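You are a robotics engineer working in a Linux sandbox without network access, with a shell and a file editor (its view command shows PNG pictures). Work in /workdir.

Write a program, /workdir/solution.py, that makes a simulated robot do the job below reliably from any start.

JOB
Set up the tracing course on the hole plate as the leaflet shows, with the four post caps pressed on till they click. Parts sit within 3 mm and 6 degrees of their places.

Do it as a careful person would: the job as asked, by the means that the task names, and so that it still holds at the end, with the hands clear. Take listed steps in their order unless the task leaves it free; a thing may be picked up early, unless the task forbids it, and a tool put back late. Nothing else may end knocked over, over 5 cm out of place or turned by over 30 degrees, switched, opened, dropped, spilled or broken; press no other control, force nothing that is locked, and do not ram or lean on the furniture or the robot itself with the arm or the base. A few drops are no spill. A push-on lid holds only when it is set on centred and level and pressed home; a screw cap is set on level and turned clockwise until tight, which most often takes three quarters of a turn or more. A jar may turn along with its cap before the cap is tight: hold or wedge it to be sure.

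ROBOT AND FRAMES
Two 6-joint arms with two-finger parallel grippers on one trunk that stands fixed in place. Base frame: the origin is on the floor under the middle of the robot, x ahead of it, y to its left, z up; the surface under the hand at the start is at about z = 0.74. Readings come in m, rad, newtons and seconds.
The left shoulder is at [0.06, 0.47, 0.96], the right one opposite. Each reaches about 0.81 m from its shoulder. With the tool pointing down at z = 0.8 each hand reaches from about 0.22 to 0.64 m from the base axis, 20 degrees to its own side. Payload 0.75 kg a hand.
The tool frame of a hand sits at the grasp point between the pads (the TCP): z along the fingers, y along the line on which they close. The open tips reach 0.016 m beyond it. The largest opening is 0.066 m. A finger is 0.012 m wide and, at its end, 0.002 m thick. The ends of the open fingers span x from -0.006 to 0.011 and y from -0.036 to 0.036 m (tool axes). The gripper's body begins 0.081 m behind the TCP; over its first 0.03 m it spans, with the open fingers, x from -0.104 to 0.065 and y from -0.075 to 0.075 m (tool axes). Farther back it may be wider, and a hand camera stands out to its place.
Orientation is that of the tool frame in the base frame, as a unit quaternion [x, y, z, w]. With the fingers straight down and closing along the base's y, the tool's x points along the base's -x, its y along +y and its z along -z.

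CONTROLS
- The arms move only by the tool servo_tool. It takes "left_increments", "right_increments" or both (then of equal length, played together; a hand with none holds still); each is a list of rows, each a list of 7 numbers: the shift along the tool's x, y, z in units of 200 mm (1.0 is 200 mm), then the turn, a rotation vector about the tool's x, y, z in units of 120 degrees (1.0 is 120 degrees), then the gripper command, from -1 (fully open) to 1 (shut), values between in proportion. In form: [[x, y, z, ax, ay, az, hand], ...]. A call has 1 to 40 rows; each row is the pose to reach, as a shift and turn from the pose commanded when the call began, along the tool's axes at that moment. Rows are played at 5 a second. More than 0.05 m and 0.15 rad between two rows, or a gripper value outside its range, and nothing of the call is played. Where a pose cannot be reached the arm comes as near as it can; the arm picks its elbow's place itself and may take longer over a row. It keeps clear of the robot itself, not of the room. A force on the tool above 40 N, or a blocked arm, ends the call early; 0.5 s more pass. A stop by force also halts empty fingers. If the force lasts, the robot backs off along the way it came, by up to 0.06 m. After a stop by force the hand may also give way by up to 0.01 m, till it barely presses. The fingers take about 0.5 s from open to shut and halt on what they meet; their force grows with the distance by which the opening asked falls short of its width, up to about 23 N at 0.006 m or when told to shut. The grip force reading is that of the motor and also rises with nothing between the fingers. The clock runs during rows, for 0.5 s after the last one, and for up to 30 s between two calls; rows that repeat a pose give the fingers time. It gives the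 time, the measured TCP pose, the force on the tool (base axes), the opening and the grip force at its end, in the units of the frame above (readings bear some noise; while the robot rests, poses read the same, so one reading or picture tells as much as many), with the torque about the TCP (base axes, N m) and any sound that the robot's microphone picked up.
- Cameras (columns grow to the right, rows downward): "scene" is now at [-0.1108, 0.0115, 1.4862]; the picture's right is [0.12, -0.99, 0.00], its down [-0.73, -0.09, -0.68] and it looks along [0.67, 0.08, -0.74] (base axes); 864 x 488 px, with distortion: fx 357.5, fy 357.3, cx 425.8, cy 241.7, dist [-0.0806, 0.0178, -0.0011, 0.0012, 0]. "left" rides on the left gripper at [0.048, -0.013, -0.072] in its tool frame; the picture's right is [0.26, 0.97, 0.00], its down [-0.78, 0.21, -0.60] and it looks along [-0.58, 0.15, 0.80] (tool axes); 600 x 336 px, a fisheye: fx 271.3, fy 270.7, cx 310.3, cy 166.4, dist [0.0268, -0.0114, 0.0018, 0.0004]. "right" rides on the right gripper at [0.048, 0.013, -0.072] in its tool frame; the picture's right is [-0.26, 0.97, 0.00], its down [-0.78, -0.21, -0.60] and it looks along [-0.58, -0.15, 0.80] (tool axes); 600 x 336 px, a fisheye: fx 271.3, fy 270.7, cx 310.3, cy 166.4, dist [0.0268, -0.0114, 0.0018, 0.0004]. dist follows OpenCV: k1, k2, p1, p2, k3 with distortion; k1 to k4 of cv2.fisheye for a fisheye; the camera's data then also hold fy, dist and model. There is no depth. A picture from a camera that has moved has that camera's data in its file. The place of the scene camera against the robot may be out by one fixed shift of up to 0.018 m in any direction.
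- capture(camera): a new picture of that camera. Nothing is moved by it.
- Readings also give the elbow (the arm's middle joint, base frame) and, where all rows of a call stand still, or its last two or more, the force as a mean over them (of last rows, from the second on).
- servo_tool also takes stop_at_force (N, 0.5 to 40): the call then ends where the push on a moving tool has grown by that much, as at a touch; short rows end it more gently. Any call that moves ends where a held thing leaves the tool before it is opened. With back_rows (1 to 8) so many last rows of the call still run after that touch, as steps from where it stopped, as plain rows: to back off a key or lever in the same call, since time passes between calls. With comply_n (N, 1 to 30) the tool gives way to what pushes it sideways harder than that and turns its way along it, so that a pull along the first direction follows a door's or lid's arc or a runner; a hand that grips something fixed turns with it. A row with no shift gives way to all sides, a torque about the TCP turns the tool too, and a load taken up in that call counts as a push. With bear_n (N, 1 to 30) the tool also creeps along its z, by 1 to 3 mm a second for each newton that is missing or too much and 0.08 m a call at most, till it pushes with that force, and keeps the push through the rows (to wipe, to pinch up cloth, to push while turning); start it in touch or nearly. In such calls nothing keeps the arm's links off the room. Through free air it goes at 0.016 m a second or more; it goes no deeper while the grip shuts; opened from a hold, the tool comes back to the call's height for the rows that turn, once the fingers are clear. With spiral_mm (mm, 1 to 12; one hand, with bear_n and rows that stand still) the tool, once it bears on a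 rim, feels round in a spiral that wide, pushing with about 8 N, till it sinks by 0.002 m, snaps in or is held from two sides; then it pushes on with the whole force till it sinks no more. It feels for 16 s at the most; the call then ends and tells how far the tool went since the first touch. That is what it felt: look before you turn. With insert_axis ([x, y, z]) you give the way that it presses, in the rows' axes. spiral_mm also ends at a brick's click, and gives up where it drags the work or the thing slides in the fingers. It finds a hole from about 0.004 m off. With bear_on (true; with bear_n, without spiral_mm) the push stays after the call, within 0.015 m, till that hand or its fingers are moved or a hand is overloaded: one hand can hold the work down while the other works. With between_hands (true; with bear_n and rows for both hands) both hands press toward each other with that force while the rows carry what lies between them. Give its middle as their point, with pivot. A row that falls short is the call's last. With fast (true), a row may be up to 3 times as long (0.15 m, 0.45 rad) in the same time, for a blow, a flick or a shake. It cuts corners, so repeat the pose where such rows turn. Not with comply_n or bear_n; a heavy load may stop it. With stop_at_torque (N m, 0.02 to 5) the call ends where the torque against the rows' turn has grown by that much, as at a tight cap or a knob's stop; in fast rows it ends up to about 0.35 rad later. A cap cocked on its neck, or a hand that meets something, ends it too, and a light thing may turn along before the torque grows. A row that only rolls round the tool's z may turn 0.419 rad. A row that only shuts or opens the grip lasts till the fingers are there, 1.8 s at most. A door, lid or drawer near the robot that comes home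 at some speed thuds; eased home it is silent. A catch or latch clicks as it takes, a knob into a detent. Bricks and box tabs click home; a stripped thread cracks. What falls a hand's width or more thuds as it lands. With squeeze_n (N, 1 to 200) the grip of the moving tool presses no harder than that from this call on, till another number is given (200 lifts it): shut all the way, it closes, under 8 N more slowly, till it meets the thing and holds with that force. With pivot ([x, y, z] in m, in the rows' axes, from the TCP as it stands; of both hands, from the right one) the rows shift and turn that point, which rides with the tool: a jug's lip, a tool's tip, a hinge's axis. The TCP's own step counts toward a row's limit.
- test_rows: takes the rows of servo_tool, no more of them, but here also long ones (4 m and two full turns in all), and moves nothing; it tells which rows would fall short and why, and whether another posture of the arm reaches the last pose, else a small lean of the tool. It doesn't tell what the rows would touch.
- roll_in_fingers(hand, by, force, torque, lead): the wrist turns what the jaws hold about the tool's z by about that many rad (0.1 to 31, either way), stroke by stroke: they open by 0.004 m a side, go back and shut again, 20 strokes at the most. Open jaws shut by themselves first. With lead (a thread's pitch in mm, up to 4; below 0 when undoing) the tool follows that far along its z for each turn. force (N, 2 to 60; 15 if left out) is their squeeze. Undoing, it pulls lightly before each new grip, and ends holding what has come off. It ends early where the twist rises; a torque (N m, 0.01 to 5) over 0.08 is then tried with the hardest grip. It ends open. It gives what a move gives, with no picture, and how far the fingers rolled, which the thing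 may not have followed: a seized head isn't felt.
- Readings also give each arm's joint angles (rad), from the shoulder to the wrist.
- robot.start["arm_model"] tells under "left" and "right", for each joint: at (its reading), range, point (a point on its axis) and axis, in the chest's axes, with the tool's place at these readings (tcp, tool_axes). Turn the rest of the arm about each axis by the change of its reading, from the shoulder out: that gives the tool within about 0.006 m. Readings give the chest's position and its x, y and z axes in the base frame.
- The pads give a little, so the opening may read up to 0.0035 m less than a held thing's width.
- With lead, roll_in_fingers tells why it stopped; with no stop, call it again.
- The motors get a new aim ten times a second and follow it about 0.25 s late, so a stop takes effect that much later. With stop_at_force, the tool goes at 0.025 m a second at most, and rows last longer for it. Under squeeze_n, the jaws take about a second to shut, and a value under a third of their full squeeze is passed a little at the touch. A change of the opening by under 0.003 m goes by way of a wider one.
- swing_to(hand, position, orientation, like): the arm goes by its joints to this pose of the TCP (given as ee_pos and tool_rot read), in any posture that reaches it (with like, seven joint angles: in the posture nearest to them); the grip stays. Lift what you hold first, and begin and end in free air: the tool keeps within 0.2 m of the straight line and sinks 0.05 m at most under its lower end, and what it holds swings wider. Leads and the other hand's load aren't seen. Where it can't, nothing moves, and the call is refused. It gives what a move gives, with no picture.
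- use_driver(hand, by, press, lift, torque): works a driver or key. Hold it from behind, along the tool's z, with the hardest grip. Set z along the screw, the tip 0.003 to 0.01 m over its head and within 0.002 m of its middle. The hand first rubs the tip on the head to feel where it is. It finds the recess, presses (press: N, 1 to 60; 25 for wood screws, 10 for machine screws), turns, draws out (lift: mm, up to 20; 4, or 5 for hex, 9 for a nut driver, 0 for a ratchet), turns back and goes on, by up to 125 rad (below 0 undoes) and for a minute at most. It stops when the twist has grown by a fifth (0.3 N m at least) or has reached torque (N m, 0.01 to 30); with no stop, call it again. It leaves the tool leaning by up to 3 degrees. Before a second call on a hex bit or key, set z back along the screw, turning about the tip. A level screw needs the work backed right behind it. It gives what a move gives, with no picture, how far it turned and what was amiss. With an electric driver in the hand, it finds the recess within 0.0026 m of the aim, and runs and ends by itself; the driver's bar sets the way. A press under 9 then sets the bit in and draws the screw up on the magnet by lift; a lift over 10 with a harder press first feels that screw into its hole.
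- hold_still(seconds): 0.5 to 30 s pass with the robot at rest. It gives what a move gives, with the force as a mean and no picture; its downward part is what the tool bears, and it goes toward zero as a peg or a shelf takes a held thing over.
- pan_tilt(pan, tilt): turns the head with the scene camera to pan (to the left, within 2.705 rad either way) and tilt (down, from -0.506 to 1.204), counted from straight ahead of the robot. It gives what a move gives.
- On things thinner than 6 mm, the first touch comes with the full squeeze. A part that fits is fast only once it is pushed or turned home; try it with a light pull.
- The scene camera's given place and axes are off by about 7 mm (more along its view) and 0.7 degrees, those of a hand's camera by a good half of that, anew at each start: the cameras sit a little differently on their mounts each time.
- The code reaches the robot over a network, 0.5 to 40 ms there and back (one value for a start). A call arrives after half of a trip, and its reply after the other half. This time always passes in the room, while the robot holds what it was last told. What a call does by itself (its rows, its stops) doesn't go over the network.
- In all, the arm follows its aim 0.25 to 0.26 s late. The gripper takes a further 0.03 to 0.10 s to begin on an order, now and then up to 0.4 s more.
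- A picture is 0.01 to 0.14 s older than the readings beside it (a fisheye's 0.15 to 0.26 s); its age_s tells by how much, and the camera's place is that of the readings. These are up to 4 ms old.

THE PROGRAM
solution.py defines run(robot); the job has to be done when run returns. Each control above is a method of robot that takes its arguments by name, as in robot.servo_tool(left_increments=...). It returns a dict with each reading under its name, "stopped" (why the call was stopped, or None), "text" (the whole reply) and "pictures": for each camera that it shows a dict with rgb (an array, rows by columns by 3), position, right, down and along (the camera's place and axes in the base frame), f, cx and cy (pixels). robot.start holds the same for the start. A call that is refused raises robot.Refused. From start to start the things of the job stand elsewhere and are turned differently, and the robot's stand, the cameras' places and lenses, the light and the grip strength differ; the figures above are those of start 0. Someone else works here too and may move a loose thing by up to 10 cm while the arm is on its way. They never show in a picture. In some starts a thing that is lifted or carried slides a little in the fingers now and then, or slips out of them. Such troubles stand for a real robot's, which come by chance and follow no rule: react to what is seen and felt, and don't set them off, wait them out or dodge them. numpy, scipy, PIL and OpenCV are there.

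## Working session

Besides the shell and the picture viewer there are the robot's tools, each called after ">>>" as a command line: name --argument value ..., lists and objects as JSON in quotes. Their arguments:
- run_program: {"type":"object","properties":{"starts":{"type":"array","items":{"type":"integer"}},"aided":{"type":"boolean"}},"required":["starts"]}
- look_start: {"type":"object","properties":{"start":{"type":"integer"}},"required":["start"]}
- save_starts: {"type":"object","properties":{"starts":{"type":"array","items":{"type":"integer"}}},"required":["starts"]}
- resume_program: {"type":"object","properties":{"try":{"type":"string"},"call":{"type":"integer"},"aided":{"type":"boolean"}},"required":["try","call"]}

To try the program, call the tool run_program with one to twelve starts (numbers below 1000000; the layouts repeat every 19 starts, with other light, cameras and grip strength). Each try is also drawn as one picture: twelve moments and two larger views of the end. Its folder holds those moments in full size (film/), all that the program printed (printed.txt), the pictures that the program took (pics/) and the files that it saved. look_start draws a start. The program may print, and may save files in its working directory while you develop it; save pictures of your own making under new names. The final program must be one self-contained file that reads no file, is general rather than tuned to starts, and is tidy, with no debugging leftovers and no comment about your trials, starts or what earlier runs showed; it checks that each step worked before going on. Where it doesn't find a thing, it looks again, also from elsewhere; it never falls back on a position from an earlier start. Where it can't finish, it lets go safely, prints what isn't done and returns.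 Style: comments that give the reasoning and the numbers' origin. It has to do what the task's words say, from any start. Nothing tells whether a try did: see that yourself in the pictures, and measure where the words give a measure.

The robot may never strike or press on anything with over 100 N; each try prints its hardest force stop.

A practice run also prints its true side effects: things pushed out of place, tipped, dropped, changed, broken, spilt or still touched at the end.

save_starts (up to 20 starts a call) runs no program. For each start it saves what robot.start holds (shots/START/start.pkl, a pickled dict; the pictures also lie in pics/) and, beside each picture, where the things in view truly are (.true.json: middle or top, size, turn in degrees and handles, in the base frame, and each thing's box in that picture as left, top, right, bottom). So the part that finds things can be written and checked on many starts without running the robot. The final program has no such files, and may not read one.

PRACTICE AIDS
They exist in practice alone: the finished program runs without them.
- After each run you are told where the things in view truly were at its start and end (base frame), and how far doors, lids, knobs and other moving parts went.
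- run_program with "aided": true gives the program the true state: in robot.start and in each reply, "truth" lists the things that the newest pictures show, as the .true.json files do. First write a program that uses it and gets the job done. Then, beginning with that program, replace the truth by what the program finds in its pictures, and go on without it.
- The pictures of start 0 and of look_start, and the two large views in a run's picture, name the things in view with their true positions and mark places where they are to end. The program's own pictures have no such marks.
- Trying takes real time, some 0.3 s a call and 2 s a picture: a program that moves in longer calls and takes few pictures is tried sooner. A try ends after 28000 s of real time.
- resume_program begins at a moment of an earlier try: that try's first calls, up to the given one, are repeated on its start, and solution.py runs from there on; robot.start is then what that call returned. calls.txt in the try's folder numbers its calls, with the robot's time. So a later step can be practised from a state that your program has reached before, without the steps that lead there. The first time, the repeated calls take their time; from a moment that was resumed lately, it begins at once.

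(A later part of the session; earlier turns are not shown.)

```bash
cd /workdir/dev && cat src/55_fit.py src/60_bench.py src/65_plan.py
```

```text
# ---------------------------------------------------------------- fitting a shape to pictures

def edge_strength(view, pixels, normals):
    """Relative change of colour per pixel across a line with these normals."""
    change = sample(view.slope_x, pixels) * normals[..., :1] + sample(view.slope_y, pixels) * normals[..., 1:]
    return np.sqrt(np.sum(change ** 2, axis=-1))


def find_edges(view, pixels, normals, reach):
    """For each point of an outline: how far out along its normal the edge lies, and a weight."""
    steps = np.linspace(-reach, reach, int(8 * reach) + 1)
    strength = edge_strength(view, pixels[:, None] + steps[:, None] * normals[:, None], normals[:, None])
    is_peak = (strength[:, 1:-1] >= strength[:, :-2]) & (strength[:, 1:-1] > strength[:, 2:])
    merit = is_peak * np.sqrt(strength[:, 1:-1]) * np.exp(-(steps[1:-1] / reach) ** 2)
    best, rows = merit.argmax(axis=1) + 1, np.arange(len(pixels))
    before, peak, after = (strength[rows, best + k] for k in (-1, 0, 1))
    finer = np.clip(0.5 * (after - before) / np.maximum(2 * peak - before - after, 1e-9), -0.5, 0.5)
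    weight = (merit.max(axis=1) > 0) * peak ** 2 / (peak ** 2 + 0.03 ** 2)
    return steps[best] + finer * (steps[1] - steps[0]), weight


def fit_shape(views, shape, start, spread, reaches=(4, 3, 2, 1.5)):
    """Moves a shape onto its edges in the views; returns its pose and the share of its outline found.

    spread gives the uncertainty of start: three shifts and three turns along the part's own axes.
    """
    x, found = np.zeros(6), 0.0

    def place(values):
        return start * Pose().nudged(values * spread)

    for reach in reaches:
        slopes, gaps, weights = [], [], []
        for view in views:
            points, pixels, normals = outline(view, shape, place(x))
            seen = view.shows(pixels)
            points, pixels, normals = points[seen], pixels[seen], normals[seen]
            gap, weight = find_edges(view, pixels, normals, reach)
            moved = [view.project(place(x + 0.01 * e).to_world(points)) - pixels for e in np.eye(6)]
            slopes.append(np.sum(np.array(moved) * normals, axis=2).T / 0.01)
            gaps.append(gap)
            weights.append(weight)
        slope, gap, weight = map(np.concatenate, (slopes, gaps, weights))
        if len(gap) < 6:
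            return start, 0.0
        step = np.zeros(6)
        for width in (reach, reach / 2, reach / 4, reach / 4):
            trust = weight / (1 + ((gap - slope @ step) / width) ** 2) ** 2 / 0.8 ** 2
            step = np.linalg.solve((slope.T * trust) @ slope + np.eye(6), (slope.T * trust) @ gap - x)
        x = x + step
        found = np.mean(weight * (np.abs(gap - slope @ step) < 0.8))
    return place(x), found


def likeness(view, kind, pose, shifts):
    """How well (0 to 1) a part fits a picture at each of these shifts, and the share of it that is in view.

    Most of the score is for edges that run along its outline; edges that cross it count against it,
    so clutter scores nothing. The rest is for its colour inside and not outside.
    """
    size = view.focal[0] * kind.width / np.linalg.norm(pose.p - view.pose.p)
    points, _, normals = outline(view, shape_at(kind, pose), pose, max(2.0, size / 6))
    pixels = view.project(pose.to_world(points)[None] + shifts[:, None])
    seen = view.shows(pixels)
    across, along = (edge_strength(view, pixels, way[None]) ** 2 for way in (normals, normals[:, ::-1] * [1, -1]))
    sharp = (across - along) / (across + along + 0.012 ** 2)        # 0.012: about the pictures' grain
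    edges = np.sum(seen * sharp, axis=1) / (seen.sum(axis=1) + 3)
    tinted = seen & (points[:, 2] <= kind.tinted)
    inside, outside = (sample(view.colour(kind.colour), pixels + normals * step * max(1.5, size / 12)) for step in (-1, 1))
    # Steel looks like the table and the plate, so in front of those only its edges speak for it.
    colour = inside * (1 - (1 - np.maximum(sharp, 0) if 'steel' in kind.colour else 0.8) * outside)
    colour = np.sum(tinted * colour, axis=1) / (tinted.sum(axis=1) + 3)
    return 0.65 * edges + 0.35 * colour, seen.mean(axis=1)


# ---------------------------------------------------------------- the bench and the room on it

# What stands 8 mm proud of the boards, in a board's frame (x away from the robot): the blocks
# under the contours and the pegs for the rings on one, the pegs for the caps on the other.
CONTOUR_RACK = np.array([(x + along, y + across, 8) for x in (-21, 34, 89) for y in (-42, 42)
                         for along in range(-16, 17, 4) for across in (-4, 4)]
                        + [(-88 + a, y + b, 8) for y in (-35, 35) for a in (-2, 2) for b in (-2, 2)]) * MM
CAP_RACK = np.array([(-80 + a, y + b, 8) for y in (-75, -25, 25, 75) for a in (-2, 2) for b in (-2, 2)]) * MM


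def on_deck(decks, points, margin=0.0):
    """Whether points lie over the plate or a board; a deck is (pose, size)."""
    over = np.zeros(np.shape(points)[:-1], bool)
    for pose, size in decks:
        over |= np.all(np.abs(pose.to_local(points)[..., :2]) < size / 2 + margin, axis=-1)
    return over


class Bench:
    """Where everything is, as far as we know."""

    def __init__(self, plate):
        self.plate, self.boards = plate, []
        self.front = np.inf             # x of the table's front edge
        self.back = np.inf              # x of the foot of the leaflet, at the least
        self.racks = np.zeros((0, 3))
        self.parts = []

    @property
    def decks(self):
        return [(self.plate, PLATE_SIZE)] + [(board, BOARD_SIZE) for board in self.boards]

    def complete(self):
        """Adds what follows from the parts' places: which rack is on which board, and the free depth."""
        caps = np.array([part.pose.p for part in self.parts if part.kind in (POST, CAP)]).reshape(-1, 3)
        self.racks = self.racks[:0]
        for board in self.boards:
            has_caps = on_deck([(board, BOARD_SIZE)], caps).any()
            self.racks = np.r_[self.racks, board.to_world(CAP_RACK if has_caps else CONTOUR_RACK)]
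        depths = [pose.p[0] + np.abs(pose.R[0, :2]) @ size / 2 for pose, size in self.decks]
        self.back = max(depths + [part.middle[0] + 0.02 for part in self.parts])

    def place(self, step):
        """The pose that a step of the leaflet asks for."""
        holes = np.array([HOLES[name] for name in step.holes])
        return self.plate * Pose(holes.mean(axis=0) + step.height * UP, rot_z(heading(holes[-1] - holes[0])))

    def on_plate(self, pose):
        return bool(on_deck(self.decks[:1], pose.p)) and pose.p[2] > DECK_Z - PEG - 4 * MM

    def move_plate(self, plate):
        """The plate was seen elsewhere; what stands on it has gone along."""
        plate = Pose([*plate.p[:2], DECK_Z], rot_z(heading(plate.R[:, 0])))
        change = plate * self.plate.inv()
        for part in self.parts:
            if self.on_plate(part.pose):
                part.pose = change * part.pose
        self.plate = plate

    def socket(self, kind, pose):
        """How deep a part at this pose stands in a hole or on a board's peg."""
        if not is_upright(pose) or not on_deck(self.decks, pose.p):
            return 0.0
        if kind.pegged:
            return PEG * (pose.p[2] < DECK_Z - PEG / 2)
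        if self.on_plate(pose):
            return max(DECK_Z + STEM_TOP - pose.p[2], 0) * (pose.p[2] > DECK_Z + 0.025)
        on_peg = np.linalg.norm(self.racks[:, :2] - pose.p[:2], axis=1).min(initial=1) < 6 * MM
        return 8 * MM * (on_peg and kind.family != 'contour')

    def on_stems(self, kind, pose):
        return not kind.pegged and self.on_plate(pose) and self.socket(kind, pose) > 0

    def at_rest(self, part):
        """A part's pose without the millimetre or two by which a fit may have it sunk or floating."""
        sunk = self.socket(part.kind, part.pose) * part.kind.pegged
        gap = self.ground(part.middle) - sunk - part.pose.to_world(part.kind.skin)[:, 2].min()
        return part.pose.shifted(gap * (abs(gap) < 3 * MM) * UP)

    def assembly(self, frame):
        """The parts put in place within 0.14 m of a frame, as one shape in that frame; None if there are none."""
        pieces = [(frame.inv() * part.pose).to_world(piece) for part in self.parts
                  if part.step and np.linalg.norm(part.pose.p - frame.p) < 0.14 for piece in part.kind.seated_shape.pieces]
        return Shape(pieces) if pieces else None

    def points(self, without=None):
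        """Points all over everything that stands on the table and the decks."""
        return np.concatenate([self.racks, self.plate.to_world(NAME_BAR)]
                              + [part.pose.to_world(part.kind.skin) for part in self.parts if part is not without])

    def safe_height(self):
        """Above this nothing is in the way; a contour on its board, the tallest loose thing, ends at 0.842."""
        return max(0.842, self.points()[:, 2].max()) + 0.018

    def ground(self, points, margin=0.0):
        return np.where(on_deck(self.decks, points, margin), DECK_Z, TABLE_Z)


FINGER_SHAPE, BODY_SHAPE = Shape(FINGER), Shape(HAND_BODY)
FINGER_SKIN, BODY_SKIN = FINGER_SHAPE.skin(6 * MM), BODY_SHAPE.skin(15 * MM)


def hand_skin(gap):
    return np.concatenate([BODY_SKIN] + [(FINGER_SKIN + [0, gap / 2, 0]) * [1, sign, 1] for sign in (-1, 1)])


def tightness(bench, points, tool, gap):
    """How near the hand comes to the points or the ground: 0 with room to spare, inf if it may touch.

    The fingers are placed by sight to about a millimetre, and the body's outline is known to
    about 3 mm; the cost is 1 at twice that. Only the fingertips may skim the ground.
    """
    local = tool.to_local(points)
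    local = local[(np.abs(local[:, 1]) < 0.1) & (np.abs(local[:, 0] + 0.025) < 0.11) & (local[:, 2] < 0.03)]
    folded = np.c_[local[:, 0], np.abs(local[:, 1]) - gap / 2, local[:, 2]]
    hand = tool.to_world(hand_skin(gap))
    above = hand[:, 2] - bench.ground(hand, 3 * MM)
    body = hand[:len(BODY_SKIN)]
    finger_room = FINGER_SHAPE.distance(folded[np.abs(folded[:, 0]) < 0.045]).min(initial=1) / MM
    body_room = min(BODY_SHAPE.distance(local[local[:, 2] < -0.05]).min(initial=1), above[:len(body)].min(),
                    np.min(bench.back + 0.6 * (body[:, 2] - TABLE_Z) - body[:, 0])) / (3 * MM)  # the leaflet leans back
    if finger_room < 0.7 or body_room < 0.5 or above.min() < 0.6 * MM:
        return np.inf
    return np.exp(0.9 * (2 - finger_room)) + np.exp(1.2 * (2 - body_room))


# ---------------------------------------------------------------- planning grips and ways

LEG_COST = 2.0          # of one pick and place, on the scale of the costs below


def strain(cal, tool):
    """How awkward a pose is for an arm; inf where it cannot be held and moved about with care.

    A nearly straight elbow or wrist turns small steps of the tool into big ones of the joints.
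    """
    q = inverse(cal.side, tool)
    if q is None or inward(tool).any():
        return np.inf
    q = q - cal.x[:6]
    if not (-0.3 < q[1] < 1.213 and q[2] > 0.52 and abs(q[3]) < 1.9 and 0.25 < q[4] < 2.1 and abs(q[5]) < 2.9):
        return np.inf
    return 0.15 * q[3] ** 2 + 0.08 * q[5] ** 2 + 25 * max(0.8 - q[2], 0) ** 2 + np.exp((q[1] - 1.2) / 0.02)


class Grip:
    """One way to hold a part: the pads' middle at its point pad, where it has this width.

    The hand is tilted about the line on which the jaws close, towards the heading turn in the part's frame.
    That line is level with the part upright or, with on_edge, with the part fallen on its side.
    """

    def __init__(self, cost, pad, width, tilt, turn, on_edge):
        self.cost, self.pad, self.width, self.tilt = cost, pad, width, tilt
        self.on_wire = bool(width < 7 * MM)
        axes = rot_vec([-90 * DEG * on_edge, 0, 0]) @ tool_axes(turn, tilt)
        self.pose = Pose(pad - axes @ PAD, axes)        # of the tool in the part's frame

    def entry(self, tool):
        """Where the open hand comes down to a tool pose from. To a leg it slants in under the bend of the wire."""
        return tool.shifted(0.015 * UP - 0.025 * self.on_wire * tool.R[:, 2] * [1, 1, 0])

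    def resembles(self, other):
        change = self.pose.inv() * other.pose
        return np.linalg.norm(vec_of(change.R)) < 12 * DEG and np.linalg.norm(change.p) < 12 * MM


def grips_of(kind):
    """Some tilt shows the camera a part's lower end; much tilt reaches farther or stands up a lying part."""
    def grip(x, height, width, dislike, tilt, turn=0, on_edge=False):
        cost = min(((tilt - (20 if kind.pegged else 10)) / 40) ** 2, 1.7) + dislike
        return Grip(cost, np.array([x, 2 * on_edge, height]) * MM, width * MM, tilt * DEG, turn * DEG, on_edge)

    if kind.family != 'contour':
        tilts = np.r_[np.arange(-130, 131, 10), np.arange(-55, 56, 10), 47.5, 52.5]
        return [grip(*hold, tilt) for tilt in tilts for hold in kind.holds]
    bar = [grip(*hold, tilt) for tilt in range(-40, 51, 5) for hold in kind.holds]
    # A leg of the wire can be taken from any side. That serves where the bar is hemmed in, lies across
    # the arm's reach or has fallen over. With the camera above the bar's middle, neither hole shows.
    legs = [grip(35.5, height, 5, dislike + 0.3 * np.cos(turn * DEG), tilt, turn) for turn in range(0, 360, 15)
            for height, dislike, tilts in ((21, 1.6, range(0, 51, 10)), (27, 1.9, (35, 45, 55))) for tilt in tilts]
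    # Taken by its edge, a fallen bar can be lifted out from between other things and laid down in the open.
    edge = [grip(x, 4, 8, 1.5 + (x / 30) ** 2, tilt, turn, True)
            for x in (0, -10, 10, -20, 20) for tilt in range(-45, 46, 15) for turn in (0, 180)]
    return bar + legs + edge


class Station:
    """A pose at which a part may be picked up or put down, and how each arm can hold it there."""

    def __init__(self, planner, pose, risk=0.0):
        self.planner, self.pose, self.risk = planner, pose, risk
        self.tried = {}
        kind = planner.kind
        self.on_stems = planner.bench.on_stems(kind, pose)
        self.others = planner.points[np.linalg.norm(planner.points - pose.p, axis=1) < 0.26]
        self.points = np.r_[self.others, pose.to_world(kind.skin)]
        if kind.family == 'contour':
            self.spins = [0, np.pi]
        elif abs(pose.R[2, 2]) > 0.9:
            self.spins = np.arange(0, 360, 10) * DEG
        else:       # lying: the jaws close level
            self.spins = heading(pose.R[2]) + np.array([0, np.pi])

    def hold(self, side, number):
        """The cheapest way for an arm to use this grip here: (cost, spun pose of the part, opening)."""
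        if (side, number) not in self.tried:
            planner, best = self.planner, (np.inf, None, None)
            grip = planner.grips[number]
            spun = [self.pose * Pose(R=rot_z(spin)) for spin in self.spins]
            costs = [strain(planner.cals[side], pose * grip.pose) if (pose.R @ grip.pose.R)[2, 2] < -0.55 else np.inf
                     for pose in spun]
            for k in np.argsort(costs):
                if costs[k] >= best[0] - 0.15:
                    break
                for wider, dislike in ((14 * MM, 0), (9 * MM, 0.3)):
                    cost = costs[k] + dislike + self.crowding(side, spun[k] * grip.pose, grip, grip.width + wider)
                    if cost < best[0]:
                        best = (cost, spun[k], grip.width + wider)
                    if cost < costs[k] + 0.4:
                        break
            self.tried[side, number] = best
        return self.tried[side, number]

    def crowding(self, side, tool, grip, opening):
        """Cost of coming down to the tool's pose, closing and lifting; inf if the hand would touch anything."""
        if abs(inward(tool.shifted(0.1 * tool.R[:, 2] / tool.R[2, 2]))[1]) > 0.02:
            return np.inf           # the first look, from farther back along the fingers, would be at the wall
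        entry = grip.entry(tool)
        stages = [(tool.shifted(rise * UP), self.points, opening) for rise in (0, 0.013)]
        stages += [(tool.shifted(rise * UP), self.others, grip.width) for rise in (0, 0.03)]
        stages += [(entry.shifted(rise * UP), self.points, opening) for rise in (0.02, 0.045) + (0,) * grip.on_wire]
        worst = 0.0
        for pose, points, gap in stages:
            if worst < np.inf:
                worst = max(worst, tightness(self.planner.bench, points, within_reach(side, pose), gap))
        return worst


class Leg:
    """One pick and place. source and target are the part's poses, spun so that the grip fits both."""

    def __init__(self, cost, side=None, grip=None, source=None, target=None, openings=None):
        self.cost, self.side, self.grip = cost, side, grip
        self.source, self.target, self.openings = source, target, openings


class Planner:
    """Finds how a part gets to a pose: in one go, or put down on the way for another arm or grip."""

    def __init__(self, bench, cals, part, failed=()):
        self.bench, self.cals, self.part, self.kind = bench, cals, part, part.kind
        self.failed = failed        # legs that went wrong with this kind of part
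        self.points = bench.points(without=part)
        self.grips = sorted(grips_of(part.kind), key=lambda grip: grip.cost)

    def leg(self, source, target, limit=np.inf):
        best = Leg(np.inf)
        for number, grip in enumerate(self.grips):
            if grip.cost + LEG_COST + target.risk >= min(best.cost - 0.1, limit):
                break
            for side in self.cals:
                cost = grip.cost + LEG_COST + target.risk
                cost += 1.0 * (grip.on_wire and target.on_stems)        # a stem's tip easily swings a bar held so
                cost += 0.7 * sum(leg.side == side and leg.grip.resembles(grip) for leg in self.failed)
                first, second = (target, source) if (side, number) in target.tried else (source, target)
                if cost + first.hold(side, number)[0] < best.cost:
                    second.hold(side, number)
                    pick, put = source.hold(side, number), target.hold(side, number)
                    if cost + pick[0] + put[0] < best.cost:
                        best = Leg(cost + pick[0] + put[0], side, grip, pick[1], put[1], (pick[2], put[2]))
        return best

    def room_at(self, pose):
        """Level distance between the part at this pose and the nearest other thing."""
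        skin = pose.to_world(self.kind.skin)[:, :2]
        return cKDTree(skin).query(self.points[:, :2])[0].min()

    def on_table(self, resting, yaws):
        """Up to 40 unlike poses on the bare table, handiest first. The table runs on past both boards."""
        bench, skin, chosen = self.bench, self.kind.skin[::5], []
        sides = [pose.p[1] for pose, _ in bench.decks]
        spots = level_grid((bench.front + 0.025, 0.55), (min(sides) - 0.2, max(sides) + 0.2), TABLE_Z, 0.02).reshape(-1, 3)
        for spot in sorted(spots, key=lambda spot: abs(spot[1] - bench.plate.p[1] / 2) + abs(spot[0] - 0.33)):
            for pose in (Pose(spot, rot_z(yaw * DEG)) * resting for yaw in yaws):
                points = pose.to_world(skin)
                if points[:, 0].min() > bench.front + 0.015 and not on_deck(bench.decks, points, 0.014).any() and all(
                        np.linalg.norm(pose.p - other.p) > 0.05 or np.trace(pose.R.T @ other.R) < 2.95 for other in chosen):
                    chosen.append(pose)
            if len(chosen) >= 40:
                break
        return chosen

    def stops(self):
        """Free places to put the part down on the way, each with the risk of doing so."""
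        bench, kind = self.bench, self.kind
        if kind.pegged:
            taken = {name for step in COURSE for name in step.holes}
            spots = [Pose(hole - PEG * UP) for name, hole in HOLES.items() if name not in taken]
        elif kind.family == 'contour':
            spots = []
        else:       # between the holes
            spots = [Pose(spot) for spot in level_grid((-0.08, 0.1), (-0.04, 0.06), 0, 0.04).reshape(-1, 3)]
        stops = [(bench.plate * spot, 0.0) for spot in spots]
        if kind.family == 'contour':
            stops += [(pose, 0.3) for pose in self.on_table(Pose(), (90, 70, 110, 50, 130, 25, 155, 0))]
        elif not kind.pegged:
            stops += [(pose, 0.3) for pose in self.on_table(Pose(), [0])]
        if not is_upright(self.part.pose):      # laid down again, in the open or the other way round
            lying = resting_poses(kind, (0, 0), 0, True)[0]
            stops += [(pose, 1.5) for pose in self.on_table(lying, range(0, 360, 45))]
        rooms = [self.room_at(pose) for pose, _ in stops]
        return [Station(self, pose, risk + np.exp(-room / 0.012)) for (pose, risk), room in zip(stops, rooms) if room > 0.01]

    def route(self, goal, most=3):
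        """The cheapest legs to the goal, or None."""
        source, target = Station(self, self.bench.at_rest(self.part)), Station(self, goal)
        best = [self.leg(source, target)]

        def total(legs):
            return sum(leg.cost for leg in legs)

        if most > 1 and total(best) > 2 * LEG_COST + 0.5:
            stops = self.stops()
            firsts = [self.leg(source, stop, total(best) - LEG_COST) for stop in stops]
            for stop, first in sorted(zip(stops, firsts), key=lambda entry: entry[1].cost):
                if first.cost + LEG_COST < total(best):
                    best = min(best, [first, self.leg(stop, target, total(best) - first.cost)], key=total)
            if most > 2 and total(best) == np.inf:
                lasts = [self.leg(stop, target) for stop in stops]
                pairs = sorted(((first.cost + last.cost + other.risk, k, n) for k, first in enumerate(firsts)
                                for n, (last, other) in enumerate(zip(lasts, stops)) if k != n), key=lambda pair: pair[0])
                for least, k, n in pairs:
                    if least + LEG_COST + 1 >= total(best):
                        break
                    best = min(best, [firsts[k], self.leg(stops[k], stops[n]), lasts[n]], key=total)
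        return best if total(best) < np.inf else None
```

```bash
cd /workdir/dev && cat src/70_search.py src/90_run.py dlog.py
```

```text
# ---------------------------------------------------------------- finding things

FOUND = 0.42        # likeness that makes a find worth going to; from afar true parts score 0.47 to 0.8
SURE = 0.55         # likeness that ends the search


def masked(view, parts):
    """The view with these parts left out."""
    view = copy.copy(view)
    for part in parts:
        view.free = view.free * (1 - paint(view, shape_at(part.kind, part.pose).pieces, part.pose))
    return view


def best_views(views, kind, pose, count):
    """The views that show a part at this pose best: whole and from near."""
    points = pose.to_world(kind.skin[::max(1, len(kind.skin) // 12)])
    merit = np.array([np.mean(view.shows(view.project(points))) ** 2 / np.linalg.norm(pose.p - view.pose.p)
                      for view in views])
    return [views[k] for k in np.argsort(-merit)[:count] if merit[k] > max(0.45 * merit.max(), 1.2)]


def score_grid(views, kind, pose, reach, step):
    """Level shifts within reach and a part's likeness at each, as a mean over the views.

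    The views disagree by a millimetre or two, so each counts with its best score one step around.
    """
    count = int(round(reach / step))
    shifts = level_grid(*[(-count * step, (count + 0.5) * step)] * 2, 0, step)
    total, weight = 0, 0.02 if len(views) == 1 else 0.05
    for view in views:
        score, seen = (x.reshape(shifts.shape[:2]) for x in likeness(view, kind, pose, shifts.reshape(-1, 3)))
        total = total + seen * (0.7 * cv2.dilate(score, np.ones((3, 3))) + 0.3 * score)
        weight = weight + seen
    return shifts.reshape(-1, 3), (np.zeros(shifts.shape[:2]) + total / weight).ravel()


def score_at(views, kind, pose):
    return score_grid(views, kind, pose, 0.6 * MM, 0.6 * MM)[1].max()


def play(kind, pose):
    """How far a resting part may be from a first guess: shifts and turns along its own axes."""
    vertical = np.abs(pose.R[2])
    if kind.family == 'contour':        # it may lie askew across the board's blocks
        return np.r_[(6 - 2 * vertical) * MM, ([1, 2, 1] + 5 * vertical) * DEG]
    if vertical[2] > 0.9:
        return np.array([4 * MM, 4 * MM, 1.2 * MM, 0, 0, 0])
    return np.r_[(4 - 2.8 * vertical) * MM, (1 + 9 * vertical[:2]) * DEG, 0]


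def refine(views, kind, pose, spread=None):
    """A part's pose fitted to the views, and its likeness there."""
    views = best_views(views, kind, pose, 3)
    if not views:
        return pose, 0.0
    reaches = (7, 5, 3, 2, 1.5) if kind.family == 'contour' else (3, 2, 1.5)
    pose = fit_shape(views, shape_at(kind, pose), pose, play(kind, pose) if spread is None else spread, reaches)[0]
    return pose, score_at(views, kind, pose)


def climb(views, kind, pose):
    """A contour that fell may rest on an edge or on other parts; its lean and height are found step by step."""
    views, middle, best = best_views(views, kind, pose, 3), Pose(0.02 * UP), 0.0
    steps = np.diag([0, 0, 7 * MM, 12 * DEG, 6 * DEG, 4 * DEG])[2:]
    for _ in range(8):
        trials = [pose] + [pose.shifted(step[:3]) * middle * Pose(R=rot_vec(step[3:])) * middle.inv()
                           for step in np.r_[steps, -steps]]
        grids = [score_grid(views, kind, trial, 0.01, 2 * MM) for trial in trials]
        k = int(np.argmax([scores.max() for _, scores in grids]))
        shifts, scores = grids[k]
        if scores.max() < best + 0.01:
            break
        pose, best = trials[k].shifted(shifts[scores.argmax()]), scores.max()
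    return pose


def resting_poses(kind, point, level, toppled):
    """The ways in which a part may stand or, if toppled, lie on a level with its middle over a point."""
    x, y = point[:2]
    if kind.family == 'contour' and toppled:        # lying flat, it is on the wire's top at 9 degrees past level
        return [Pose([x, y, level + 0.012], rot_z(yaw * DEG) @ rot_vec([lean * DEG, 0, 0]))
                for lean in (99, 50, 8) for yaw in np.arange(0, 360, 7.5)]
    if kind.family == 'contour':
        lift = 4 * MM if level == DECK_Z else 0     # halfway between the board and its 8 mm blocks
        return [Pose([x, y, level + lift], rot_z(yaw)) for yaw in np.arange(0, 180, 7.5) * DEG]
    if toppled and kind is RING:                    # too flat to stay on its edge
        return []
    if not toppled:
        sunk = [PEG] if kind.pegged and level == DECK_Z else []
        return [Pose([x, y, level - depth]) for depth in sunk + [0]]
    axes = [rot_z(yaw) @ rot_y(np.pi / 2) for yaw in np.arange(0, 360, 15) * DEG]
    poses = [Pose(np.array([x, y, level + kind.width / 2]) - kind.middle * R[:, 2], R) for R in axes]
    return poses + ([Pose([x, y, level + kind.height], rot_y(np.pi))] if kind is CAP else [])


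class Survey:
    """What a set of views shows of the bench. doubts are points where a closer look did not bear out a find."""

    RANGES = (0.17, 0.76), (-0.66, 0.52)        # in x and y: all that the hands can reach
    STEP = 2.5 * MM

    def __init__(self, views, bench, doubts):
        self.views, self.bench, self.doubts = views, bench, doubts
        self.projections = {}
        empty = {hole for view in views for hole in plate_close_up(view, bench.plate)[1]}
        self.filled = bench.plate.to_world(np.delete(HOLE_POINTS, list(empty), axis=0))

    def is_filled(self, point):
        """Whether the plate's hole at this point shows as empty in none of the views."""
        return np.any(np.linalg.norm((self.filled - point)[:, :2], axis=1) < 0.01)

    def blobs(self, colour, z, smallest, agreement=0.45):
        """Patches of the level z that have a colour in most views, as their points; smallest is an area."""
        grid = level_grid(*self.RANGES, z, self.STEP)
        if z not in self.projections:
            pixels = [view.project(grid).astype(np.float32) for view in self.views]
            weights = [view.shows(at) / np.sum((grid - view.pose.p) ** 2, axis=2) for view, at in zip(self.views, pixels)]
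            self.projections[z] = pixels, np.float32(weights / (np.sum(weights, axis=0) + 1))
        share = sum(sample(view.patches(colour), at) * weight for view, at, weight in zip(self.views, *self.projections[z]))
        # The closing bridges the wire that crosses a contour's bar.
        mask = cv2.morphologyEx(np.uint8(share > agreement), cv2.MORPH_CLOSE, disc(1))
        count, labels, stats, _ = cv2.connectedComponentsWithStats(mask)
        return [grid[labels == k] for k in range(1, count) if stats[k, 4] * self.STEP ** 2 > smallest]

    def boards(self):
        found = []
        for points in self.blobs('wood', DECK_Z, 0.3 * BOARD_SIZE.prod(), 0.65):
            middle, size, angle = cv2.minAreaRect(np.float32(points[:, :2]))
            yaw = (angle + 90 * (size[1] > size[0]) + 90) % 180 - 90
            pose = Pose([*middle, DECK_Z], rot_z(yaw * DEG))
            near = [view for view in self.views if np.linalg.norm(view.pose.p - pose.p) < 0.42]
            spread = np.array([8 * MM, 8 * MM, 0, 0, 0, 3 * DEG])
            found.append(fit_shape(near, BOARD, pose, spread, (10, 8, 6, 4, 2))[0])
        return found

    def front_edge(self):
        """x of the table's front edge: the last long straight edge before the boards, else just before them."""
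        decks = self.bench.decks
        limit = min(pose.p[0] - np.abs(pose.R[0, :2]) @ size / 2 for pose, size in decks[1:] or decks) - 0.02
        grid = level_grid((self.RANGES[0][0], limit), (-0.45, 0.3), TABLE_Z, self.STEP)
        steps = np.full(grid.shape[:2], np.nan)
        for view in sorted(self.views, key=lambda view: -view.pose.p[0]):
            pixels = view.project(grid)
            grey = np.where(view.shows(pixels), np.log(sample(view.grey, pixels) + 10), np.nan)
            change = np.abs(np.roll(grey, 2, axis=0) - np.roll(grey, -2, axis=0))
            steps[2:-2] = np.where(np.isnan(change), steps, change)[2:-2]
        edges = np.nonzero(np.mean(np.nan_to_num(steps) > 0.12, axis=1) > 0.4)[0]
        return grid[edges[-1], 0, 0] if len(edges) else limit

    def patches(self, kind):
        """Patches of a kind's colour and size, as (middle, level under it, how far from it the part may be)."""
        decks, is_bar = self.bench.decks, kind.family == 'contour'
        for level, z in ((TABLE_Z, 0.745 if is_bar else 0.752), (DECK_Z, 0.771)):
            for points in self.blobs(kind.colour, z, (22 * MM if is_bar else 10 * MM) ** 2):
                middle, size, _ = cv2.minAreaRect(np.float32(points[:, :2]))
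                middle = np.array([*middle, z]) if is_bar else points.mean(axis=0)
                feet = points if is_bar else middle[None]       # a bar may bridge the gap between two decks
                carried = on_deck(decks, feet, 0.01) if level == DECK_Z else ~on_deck(decks, feet, -0.005)
                if carried.any() and (0.05 < max(size) < 0.18 if is_bar else max(size) < 0.085):
                    # A bar may be partly hidden, and a tall part's patch trails away from the camera.
                    slack = (0.142 - min(max(size), 0.142)) / 2 if is_bar else 0.3 * max(max(size) - 0.02, 0)
                    yield middle, level, 0.008 + slack

    def leads(self, kind, toppled):
        """Poses worth a closer look, as (poses about one point, reach, credit for being usual)."""
        bench = self.bench
        leads = [(resting_poses(kind, point, level, toppled), reach, -0.15 * (point[0] < bench.front))
                 for point, level, reach in self.patches(kind)]
        if toppled:         # a post does not stand out from the plate, so all of that is searched
            return leads + [(resting_poses(kind, hole, DECK_Z, True), 0.02, 0)
                            for hole in bench.plate.to_world(HOLE_POINTS) if kind is POST]
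        # Steel has no colour that gives it away, so its places on the boards are looked at in any case.
        homes = {POST: [(81, y, -14) for y in (-75, -25, 25, 75)], RING: [(-88, y, 0) for y in (-35, 35)]}.get(kind, [])
        leads += [([Pose(board.to_world(np.array(home) * MM))], 0.008 if kind is POST else 0.02, 0.08)
                  for board in bench.boards for home in homes]
        if kind.pegged:
            return leads + [([Pose(hole - PEG * UP)], 2 * MM, 0.12) for hole in self.filled]
        return leads + [([bench.place(step).shifted(rise * MM * UP) for rise in (0, 4, 8, 12)], 2 * MM, 0)
                        for step in COURSE if step.kind is kind]

    def guesses(self, views, kind, toppled):
        """The three likeliest poses of each lead, as (score, credit, part)."""
        for poses, reach, credit in self.leads(kind, toppled):
            scored = []
            for pose in poses:
                shifts, scores = score_grid(best_views(views, kind, pose, 3), kind, pose, reach, max(2 * MM, reach / 12))
                pose = pose.shifted(shifts[scores.argmax()])
                if best_views(views, kind, pose, 1):
                    scored.append((scores.max() + credit, credit, Part(kind, pose)))
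            yield from sorted(scored, key=lambda guess: -guess[0])[:3]

    def find(self, kind, known, wanted):
        """Up to wanted parts of this kind apart from the known ones."""
        found = []

        def is_new(part, others):
            if self.bench.on_stems(kind, part.pose):
                others = [other for other in others if other.kind is kind]
            return all(other.kind.shape.distance(other.pose.to_local([part.middle]))[0] > 3 * MM for other in others)

        for toppled in (False, True):
            # What lies low may be half hidden by the parts that stand round it.
            clear = [masked(view, known if toppled else []) for view in self.views]
            guesses = [guess for guess in self.guesses(clear, kind, toppled) if is_new(guess[2], known)]
            for _, credit, part in sorted(guesses, key=lambda guess: -guess[0])[:3 * wanted + 5]:
                if toppled and kind.family == 'contour':
                    part.pose = climb(clear, kind, part.pose)
                part.pose, score = refine(clear, kind, part.pose)
                if score + credit > FOUND:
                    mistakes = sum(np.linalg.norm(part.middle - point) < 0.02 for point in self.doubts)
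                    found.append((score + credit - 0.1 * mistakes, part))
            chosen = []
            for score, part in sorted(found, key=lambda entry: -entry[0]):
                if is_new(part, known + [other for _, other in chosen]):
                    chosen.append((score, part))
            # A pin or a cap may look upright from afar when it lies, so that is always tried too.
            if len(chosen) >= wanted and chosen[wanted - 1][0] > SURE and kind.family not in ('pin', 'cap'):
                break
        return [part for _, part in chosen[:wanted]]


# ---------------------------------------------------------------- the job

class Job(Lookout):
    def __init__(self, robot):
        super().__init__(robot)
        self.failed = []            # (kind, leg) of what went wrong; the planner shies away from the like

    def open_steps(self):
        done = [part.step for part in self.bench.parts] if self.bench else []
        return [step for step in COURSE if step not in done]

    def next_move(self):
        """The part, step and legs to go on with. Of like steps the farthest comes first, while there is room."""
        bench, steps = self.bench, self.open_steps()
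        kind = steps[0].kind
        steps = sorted((step for step in steps if step.kind is kind),
                       key=lambda step: -min(np.linalg.norm(bench.place(step).p - shoulder(side)) for side in SIDES))
        parts = [part for part in bench.parts if part.kind is kind and part.step is None]
        if not parts:
            raise Mishap(f'no {kind.name} is to be seen')
        parts.sort(key=lambda part: (not bench.on_plate(part.pose), np.linalg.norm(part.pose.p - bench.plate.p)))
        # One that is at its place already, though not home, stays there.
        pairs = [(part, step) for step in steps for part in parts
                 if np.linalg.norm((part.pose.p - bench.place(step).p)[:2]) < 0.012]
        cals = {side: arm.cal for side, arm in self.arms.items()}
        for part, step in pairs + [(part, steps[0]) for part in parts]:
            legs = Planner(bench, cals, part, [leg for what, leg in self.failed if what is kind]).route(bench.place(step))
            if legs:
                return part, step, legs
        raise Mishap(f'there is no way to bring the {steps[0].name}')

    def work(self):
        """Takes one part one leg further."""
        part, step, legs = self.next_move()
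        carry = Carry(self, part, legs[0], step if len(legs) == 1 else None)
        try:
            carry.run()
        except Exception:
            self.failed.append((part.kind, legs[0]))
            carry.give_up()
            raise

    def review(self):
        """A last look: a part that is missing from its place and lies elsewhere has to be put in again."""
        bench, survey = self.bench, self.survey()
        for part in [part for part in bench.parts if part.kind is not POST]:        # the caps vouch for the posts
            if refine(survey.views, part.kind, part.pose, np.repeat([1 * MM, 0], 3))[1] < SEEN:
                others = [other for other in bench.parts if other is not part]
                for stray in survey.find(part.kind, others, 1):
                    if np.linalg.norm((stray.middle - part.middle)[:2]) > 0.02:
                        part.pose, part.step = stray.pose, None
                        raise Mishap(f'the {part.kind.name} has left its place')


def run(robot):
    job = Job(robot)
    # After each mishap the bench is looked over anew, each time from slightly different places.
    shifts = itertools.cycle(np.array([(0, 0, 0), (0.03, 0.05, -0.03), (-0.03, -0.05, -0.03), (0.02, -0.1, 0.02)]))
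    futile = 0                      # mishaps since the last step that was done
    for shift in itertools.islice(shifts, 25):
        left = len(job.open_steps())
        try:
            job.use(None)
            if job.bench is None:
                job.calibrate()
            job.survey(shift)
            for _ in range(4 * len(COURSE)):
                if job.open_steps():
                    job.work()
            job.review()
            break
        except Exception as trouble:
            print('Looking again:', trouble)
        futile = futile + 1 if len(job.open_steps()) >= left else 0
        if futile == 6:
            break
    try:
        job.use(None)
    except (Mishap, robot.Refused) as trouble:
        print('The hands are not parked:', trouble)
    left = [step.name for step in job.open_steps()]
    print('Not done: ' + ', '.join(left) if left else 'The course is set up.')


# ======== development logging (not part of the final program)
import pickle, sys, time, traceback
np.set_printoptions(precision=1, suppress=True, linewidth=200)
SHOTS=[]; EVENTS=[]; JOB=[None]; NOW={}
_log=open('log.txt','w')
def L(*a): print(*a,file=_log,flush=True)
def mm(v): return (np.asarray(v)/MM).round(1)
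def PP(p): return None if p is None else (p.p.copy(),p.R.copy())
def wrapm(cls,name,after):
    f=getattr(cls,name)
    def g(self,*a,**k):
        r=f(self,*a,**k); after(self,r,*a,**k); return r
    setattr(cls,name,g)
_View=View.__init__
def _vi(self,picture,pose,white=1.0): _View(self,picture,pose,white); self.pic=dict(picture,rgb=cv2.imencode('.jpg',np.asarray(picture['rgb'])[...,::-1],[1,97,cv2.IMWRITE_JPEG_SAMPLING_FACTOR,cv2.IMWRITE_JPEG_SAMPLING_FACTOR_444])[1]); self.white=white
View.__init__=_vi
def _look(a,v):
    v.n=len(SHOTS); SHOTS.append(dict(side=a.side,q=a.q,gap=a.gap,pic=v.pic,white=v.white,cam=PP(v.pose),tool=PP(a.tool),t=a.reply['t'],fits=[],tag=sys._getframe(2).f_code.co_name+':'+sys._getframe(3).f_code.co_name))
wrapm(Arm,'look',_look)
_take=Arm.take
def _t(self,reply):
    _take(self,reply)
    if reply is not self.robot.start:
        extra=[l for l in reply['text'].split('\n') if not l.startswith(('left_','right_','chest','head','t:','truth')) and 'joints allow' not in l and 'stops so far' not in l]
        if extra: L('      >>',round(reply['t'],1),extra)
Arm.take=_t
_spot=spot
def spot(view,kind,pose,reach):
    global SEEN
    keep=SEEN; SEEN=-1; r=_spot(view,kind,pose,reach); SEEN=keep; sc=score_grid([view],kind,r,0.6*MM,0.6*MM)[1].max()
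    SHOTS[view.n]['fits'].append((kind.name,PP(r),PP(pose))); L(f'    #{view.n} spot',mm(r.p-pose.p),(vec_of(r.R@pose.R.T)/DEG).round(1),'%.2f'%sc)
    return r if sc>SEEN else None
_sih=spot_in_hand
def spot_in_hand(view,tool,kind,grip,held):
    r=_sih(view,tool,kind,grip,held); d=held.inv()*r; SHOTS[view.n]['fits'].append((kind.name,PP(tool*r),PP(tool*held)))
    if sys._getframe(2).f_code.co_name=='feel_in':
        c=NOW['c']; S=NOW.get('seat',c.leg.target); E=(S.inv()*tool*r).to_world(kind.ends)/MM; E[:,2]-=c.sink/MM; E[:,0]-=[-60,60]
        FE.append('%s[%.1f,%.1f,%.1f;%.1f,%.1f|%.0f]'%('~'*NOW['stir'],E[:,0].mean(),*E[:,1],*E[:,2],c.arm.bearing())); NOW['n']=view.n; return r
    L(f'    #{view.n} inhand',mm(d.p),(vec_of(d.R)/DEG).round(1),'%.2f'%likeness(view,kind,tool*r,np.zeros((1,3)))[0][0],'gap',mm(NOW['c'].arm.gap)); return r
_pi=plate_in
def plate_in(view,plate,reach):
    r=_pi(view,plate,reach); L(f'    #{view.n} plate',None if r is None else (mm(r.p-plate.p)[:2],round(float(heading((plate.inv()*r).R[:,0])/DEG),2),len(hole_middles(view,view.pose,r)[0]))); return r
def _bn(c,r,view,seat): NOW['nb']=None if r is None else mm(r.p-seat.p)
wrapm(Carry,'by_neighbours',_bn)
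def _si(c,r,view):
    if c.on_plate: L(f'    #{view.n} seat',mm(r.p-(c.bench.plate*c.local).p),'holes',len(hole_middles(view,view.pose,r*c.local.inv())[0]),'nb',NOW.get('nb')); SHOTS[view.n]['seat']=PP(r)
    NOW['seat']=r
wrapm(Carry,'seat_in',_si)
TR=[]; NUDGES=[]; FE=[]
def _fe(c,r,seat,sink):
    if FE: L('      feel',r,'#%d'%NOW['n'],'aim',mm(NOW.get('seat',c.leg.target).to_local(seat.p))[:2],'swing %.0f'%(c.swing/DEG),' '.join(FE)); FE.clear(); TR.clear()
wrapm(Carry,'feel_in',_fe)
def _nd(a,r,goal,point,drop,force=0.0,stir=0):
    m=a.miss(goal,point); TR.append('%.1f,%.1f,%.1f|%.0f'%(*(-m[:3]/MM),a.bearing())+'~'*bool(stir)); NOW['stir']=bool(stir)
    NUDGES.append((a.side,sys._getframe(2).f_code.co_name,a.q,inverse(a.side,a.commanded),a.way.copy(),m,drop,force,a.reply[a.side+'_contact_force']))
wrapm(Arm,'nudge',_nd)
def _lw(a,r,goal,point,force,step,stir=0):
    who=sys._getframe(2).f_code.co_name; c=NOW['c']; P=a.tool*c.held; S=NOW.get('seat',c.leg.target); G=goal*c.held
    L(f'      {who} aim',S.R.T@mm(G.p-S.p),'got',S.R.T@mm(P.p-S.p),'sink',mm(c.sink),'rot',(vec_of(S.R.T@P.R)/DEG).round(1),'F',np.array(a.reply[a.side+'_contact_force']).round().astype(int),' '.join(TR)); TR.clear()
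wrapm(Arm,'lower',_lw)
def _st(a,r,goal,point,slack):
    e=a.miss(goal,point)
    if len(TR)>4 or np.hypot(*e[:2])>slack or e[2]>2*slack or np.linalg.norm(e[3:5])>1.5*DEG: L('      settle rot',-e[3:]/DEG,' '.join(TR))
    TR.clear()
wrapm(Arm,'settle',_st)
def _ci(c,r,lookout,part,leg,step=None):
    NOW['c']=c; NOW.pop('seat',None); a=c.arm; q=lambda P:(inverse(leg.side,P*leg.grip.pose)/DEG).round().astype(int)
    L(f"t={a.reply['t']:.0f} {step.name if step else 'stage '+part.kind.name} {leg.side} tilt {leg.grip.tilt/DEG:.0f} turn {heading(np.cross(leg.grip.pose.R[:,1],UP))/DEG:.0f} pad",mm(leg.grip.pad),'cost %.1f'%(leg.cost-LEG_COST),'from',mm(leg.source.p).round().astype(int),'to',mm(leg.target.p).round().astype(int),'q',q(leg.source),q(leg.target),'open',mm(leg.openings))
wrapm(Carry,'__init__',_ci)
def _in(c,r,tool):
    n=len(SHOTS)-1; SHOTS[n]['fits'].append((c.kind.name,PP(NOW.get('seat',c.part.pose)),PP(c.part.pose))); L(f'    #{n} check',r,mm(c.part.pose.p-c.leg.target.p))
wrapm(Carry,'inspect',_in)
_rf=refine
def refine(views,kind,pose,spread=None):
    r=_rf(views,kind,pose,spread)
    if sys._getframe(1).f_code.co_name=='review': L('    review',kind.name,'%.2f'%r[1])
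    return r
_print=print
def print(*a,**k):
    if a and a[0]=='Looking again:' and not isinstance(a[1],Mishap): L(traceback.format_exc())
    _print(*a,**k)
def _sv(j,r,*a):
    b=j.bench; L('survey #%d'%len(SHOTS),'plate',mm(b.plate.p),round(heading(b.plate.R[:,0])/DEG,1),'front %.3f back %.3f'%(b.front,b.back),'boards',[(mm(x.p[:2]).tolist(),round(float(heading(x.R[:,0])/DEG))) for x in b.boards])
    L('   ','; '.join('%s %s%s'%(p.kind.name[:6],mm(p.pose.p).round().astype(int).tolist(),'' if is_upright(p.pose) else 'L') for p in b.parts if p.step is None))
    EVENTS.append(dict(n=len(SHOTS),plate=PP(b.plate),boards=[PP(x) for x in b.boards],front=b.front,parts=[(p.kind.name,PP(p.pose),p.step and COURSE.index(p.step)) for p in b.parts]))
wrapm(Lookout,'survey',_sv)
def _cal(j,r):
    for s,a in j.arms.items(): L(s,a.cal.x[:6]/DEG,mm(a.cal.x[6:9]),a.cal.x[9:]/DEG)
wrapm(Lookout,'calibrate',_cal)
wrapm(Lookout,'__init__',lambda j,r,robot: JOB.__setitem__(0,j))
_mi=Mishap.__init__
def _m(self,*a): _mi(self,*a); L('!! MISHAP',*a)
Mishap.__init__=_m
_run=run
def run(robot):
    t0=time.time()
    try: _run(robot)
    except BaseException: L(traceback.format_exc()); print(traceback.format_exc()[-400:])
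    finally:
        j=JOB[0]; L('end t=%.0f real %.0f cpu %.0f'%(max(a.reply['t'] for a in j.arms.values()),time.time()-t0,time.process_time()))
        pickle.dump(dict(shots=SHOTS,events=EVENTS,nudges=NUDGES,cal={s:a.cal.x for s,a in j.arms.items()}),open('out.pkl','wb'))
```

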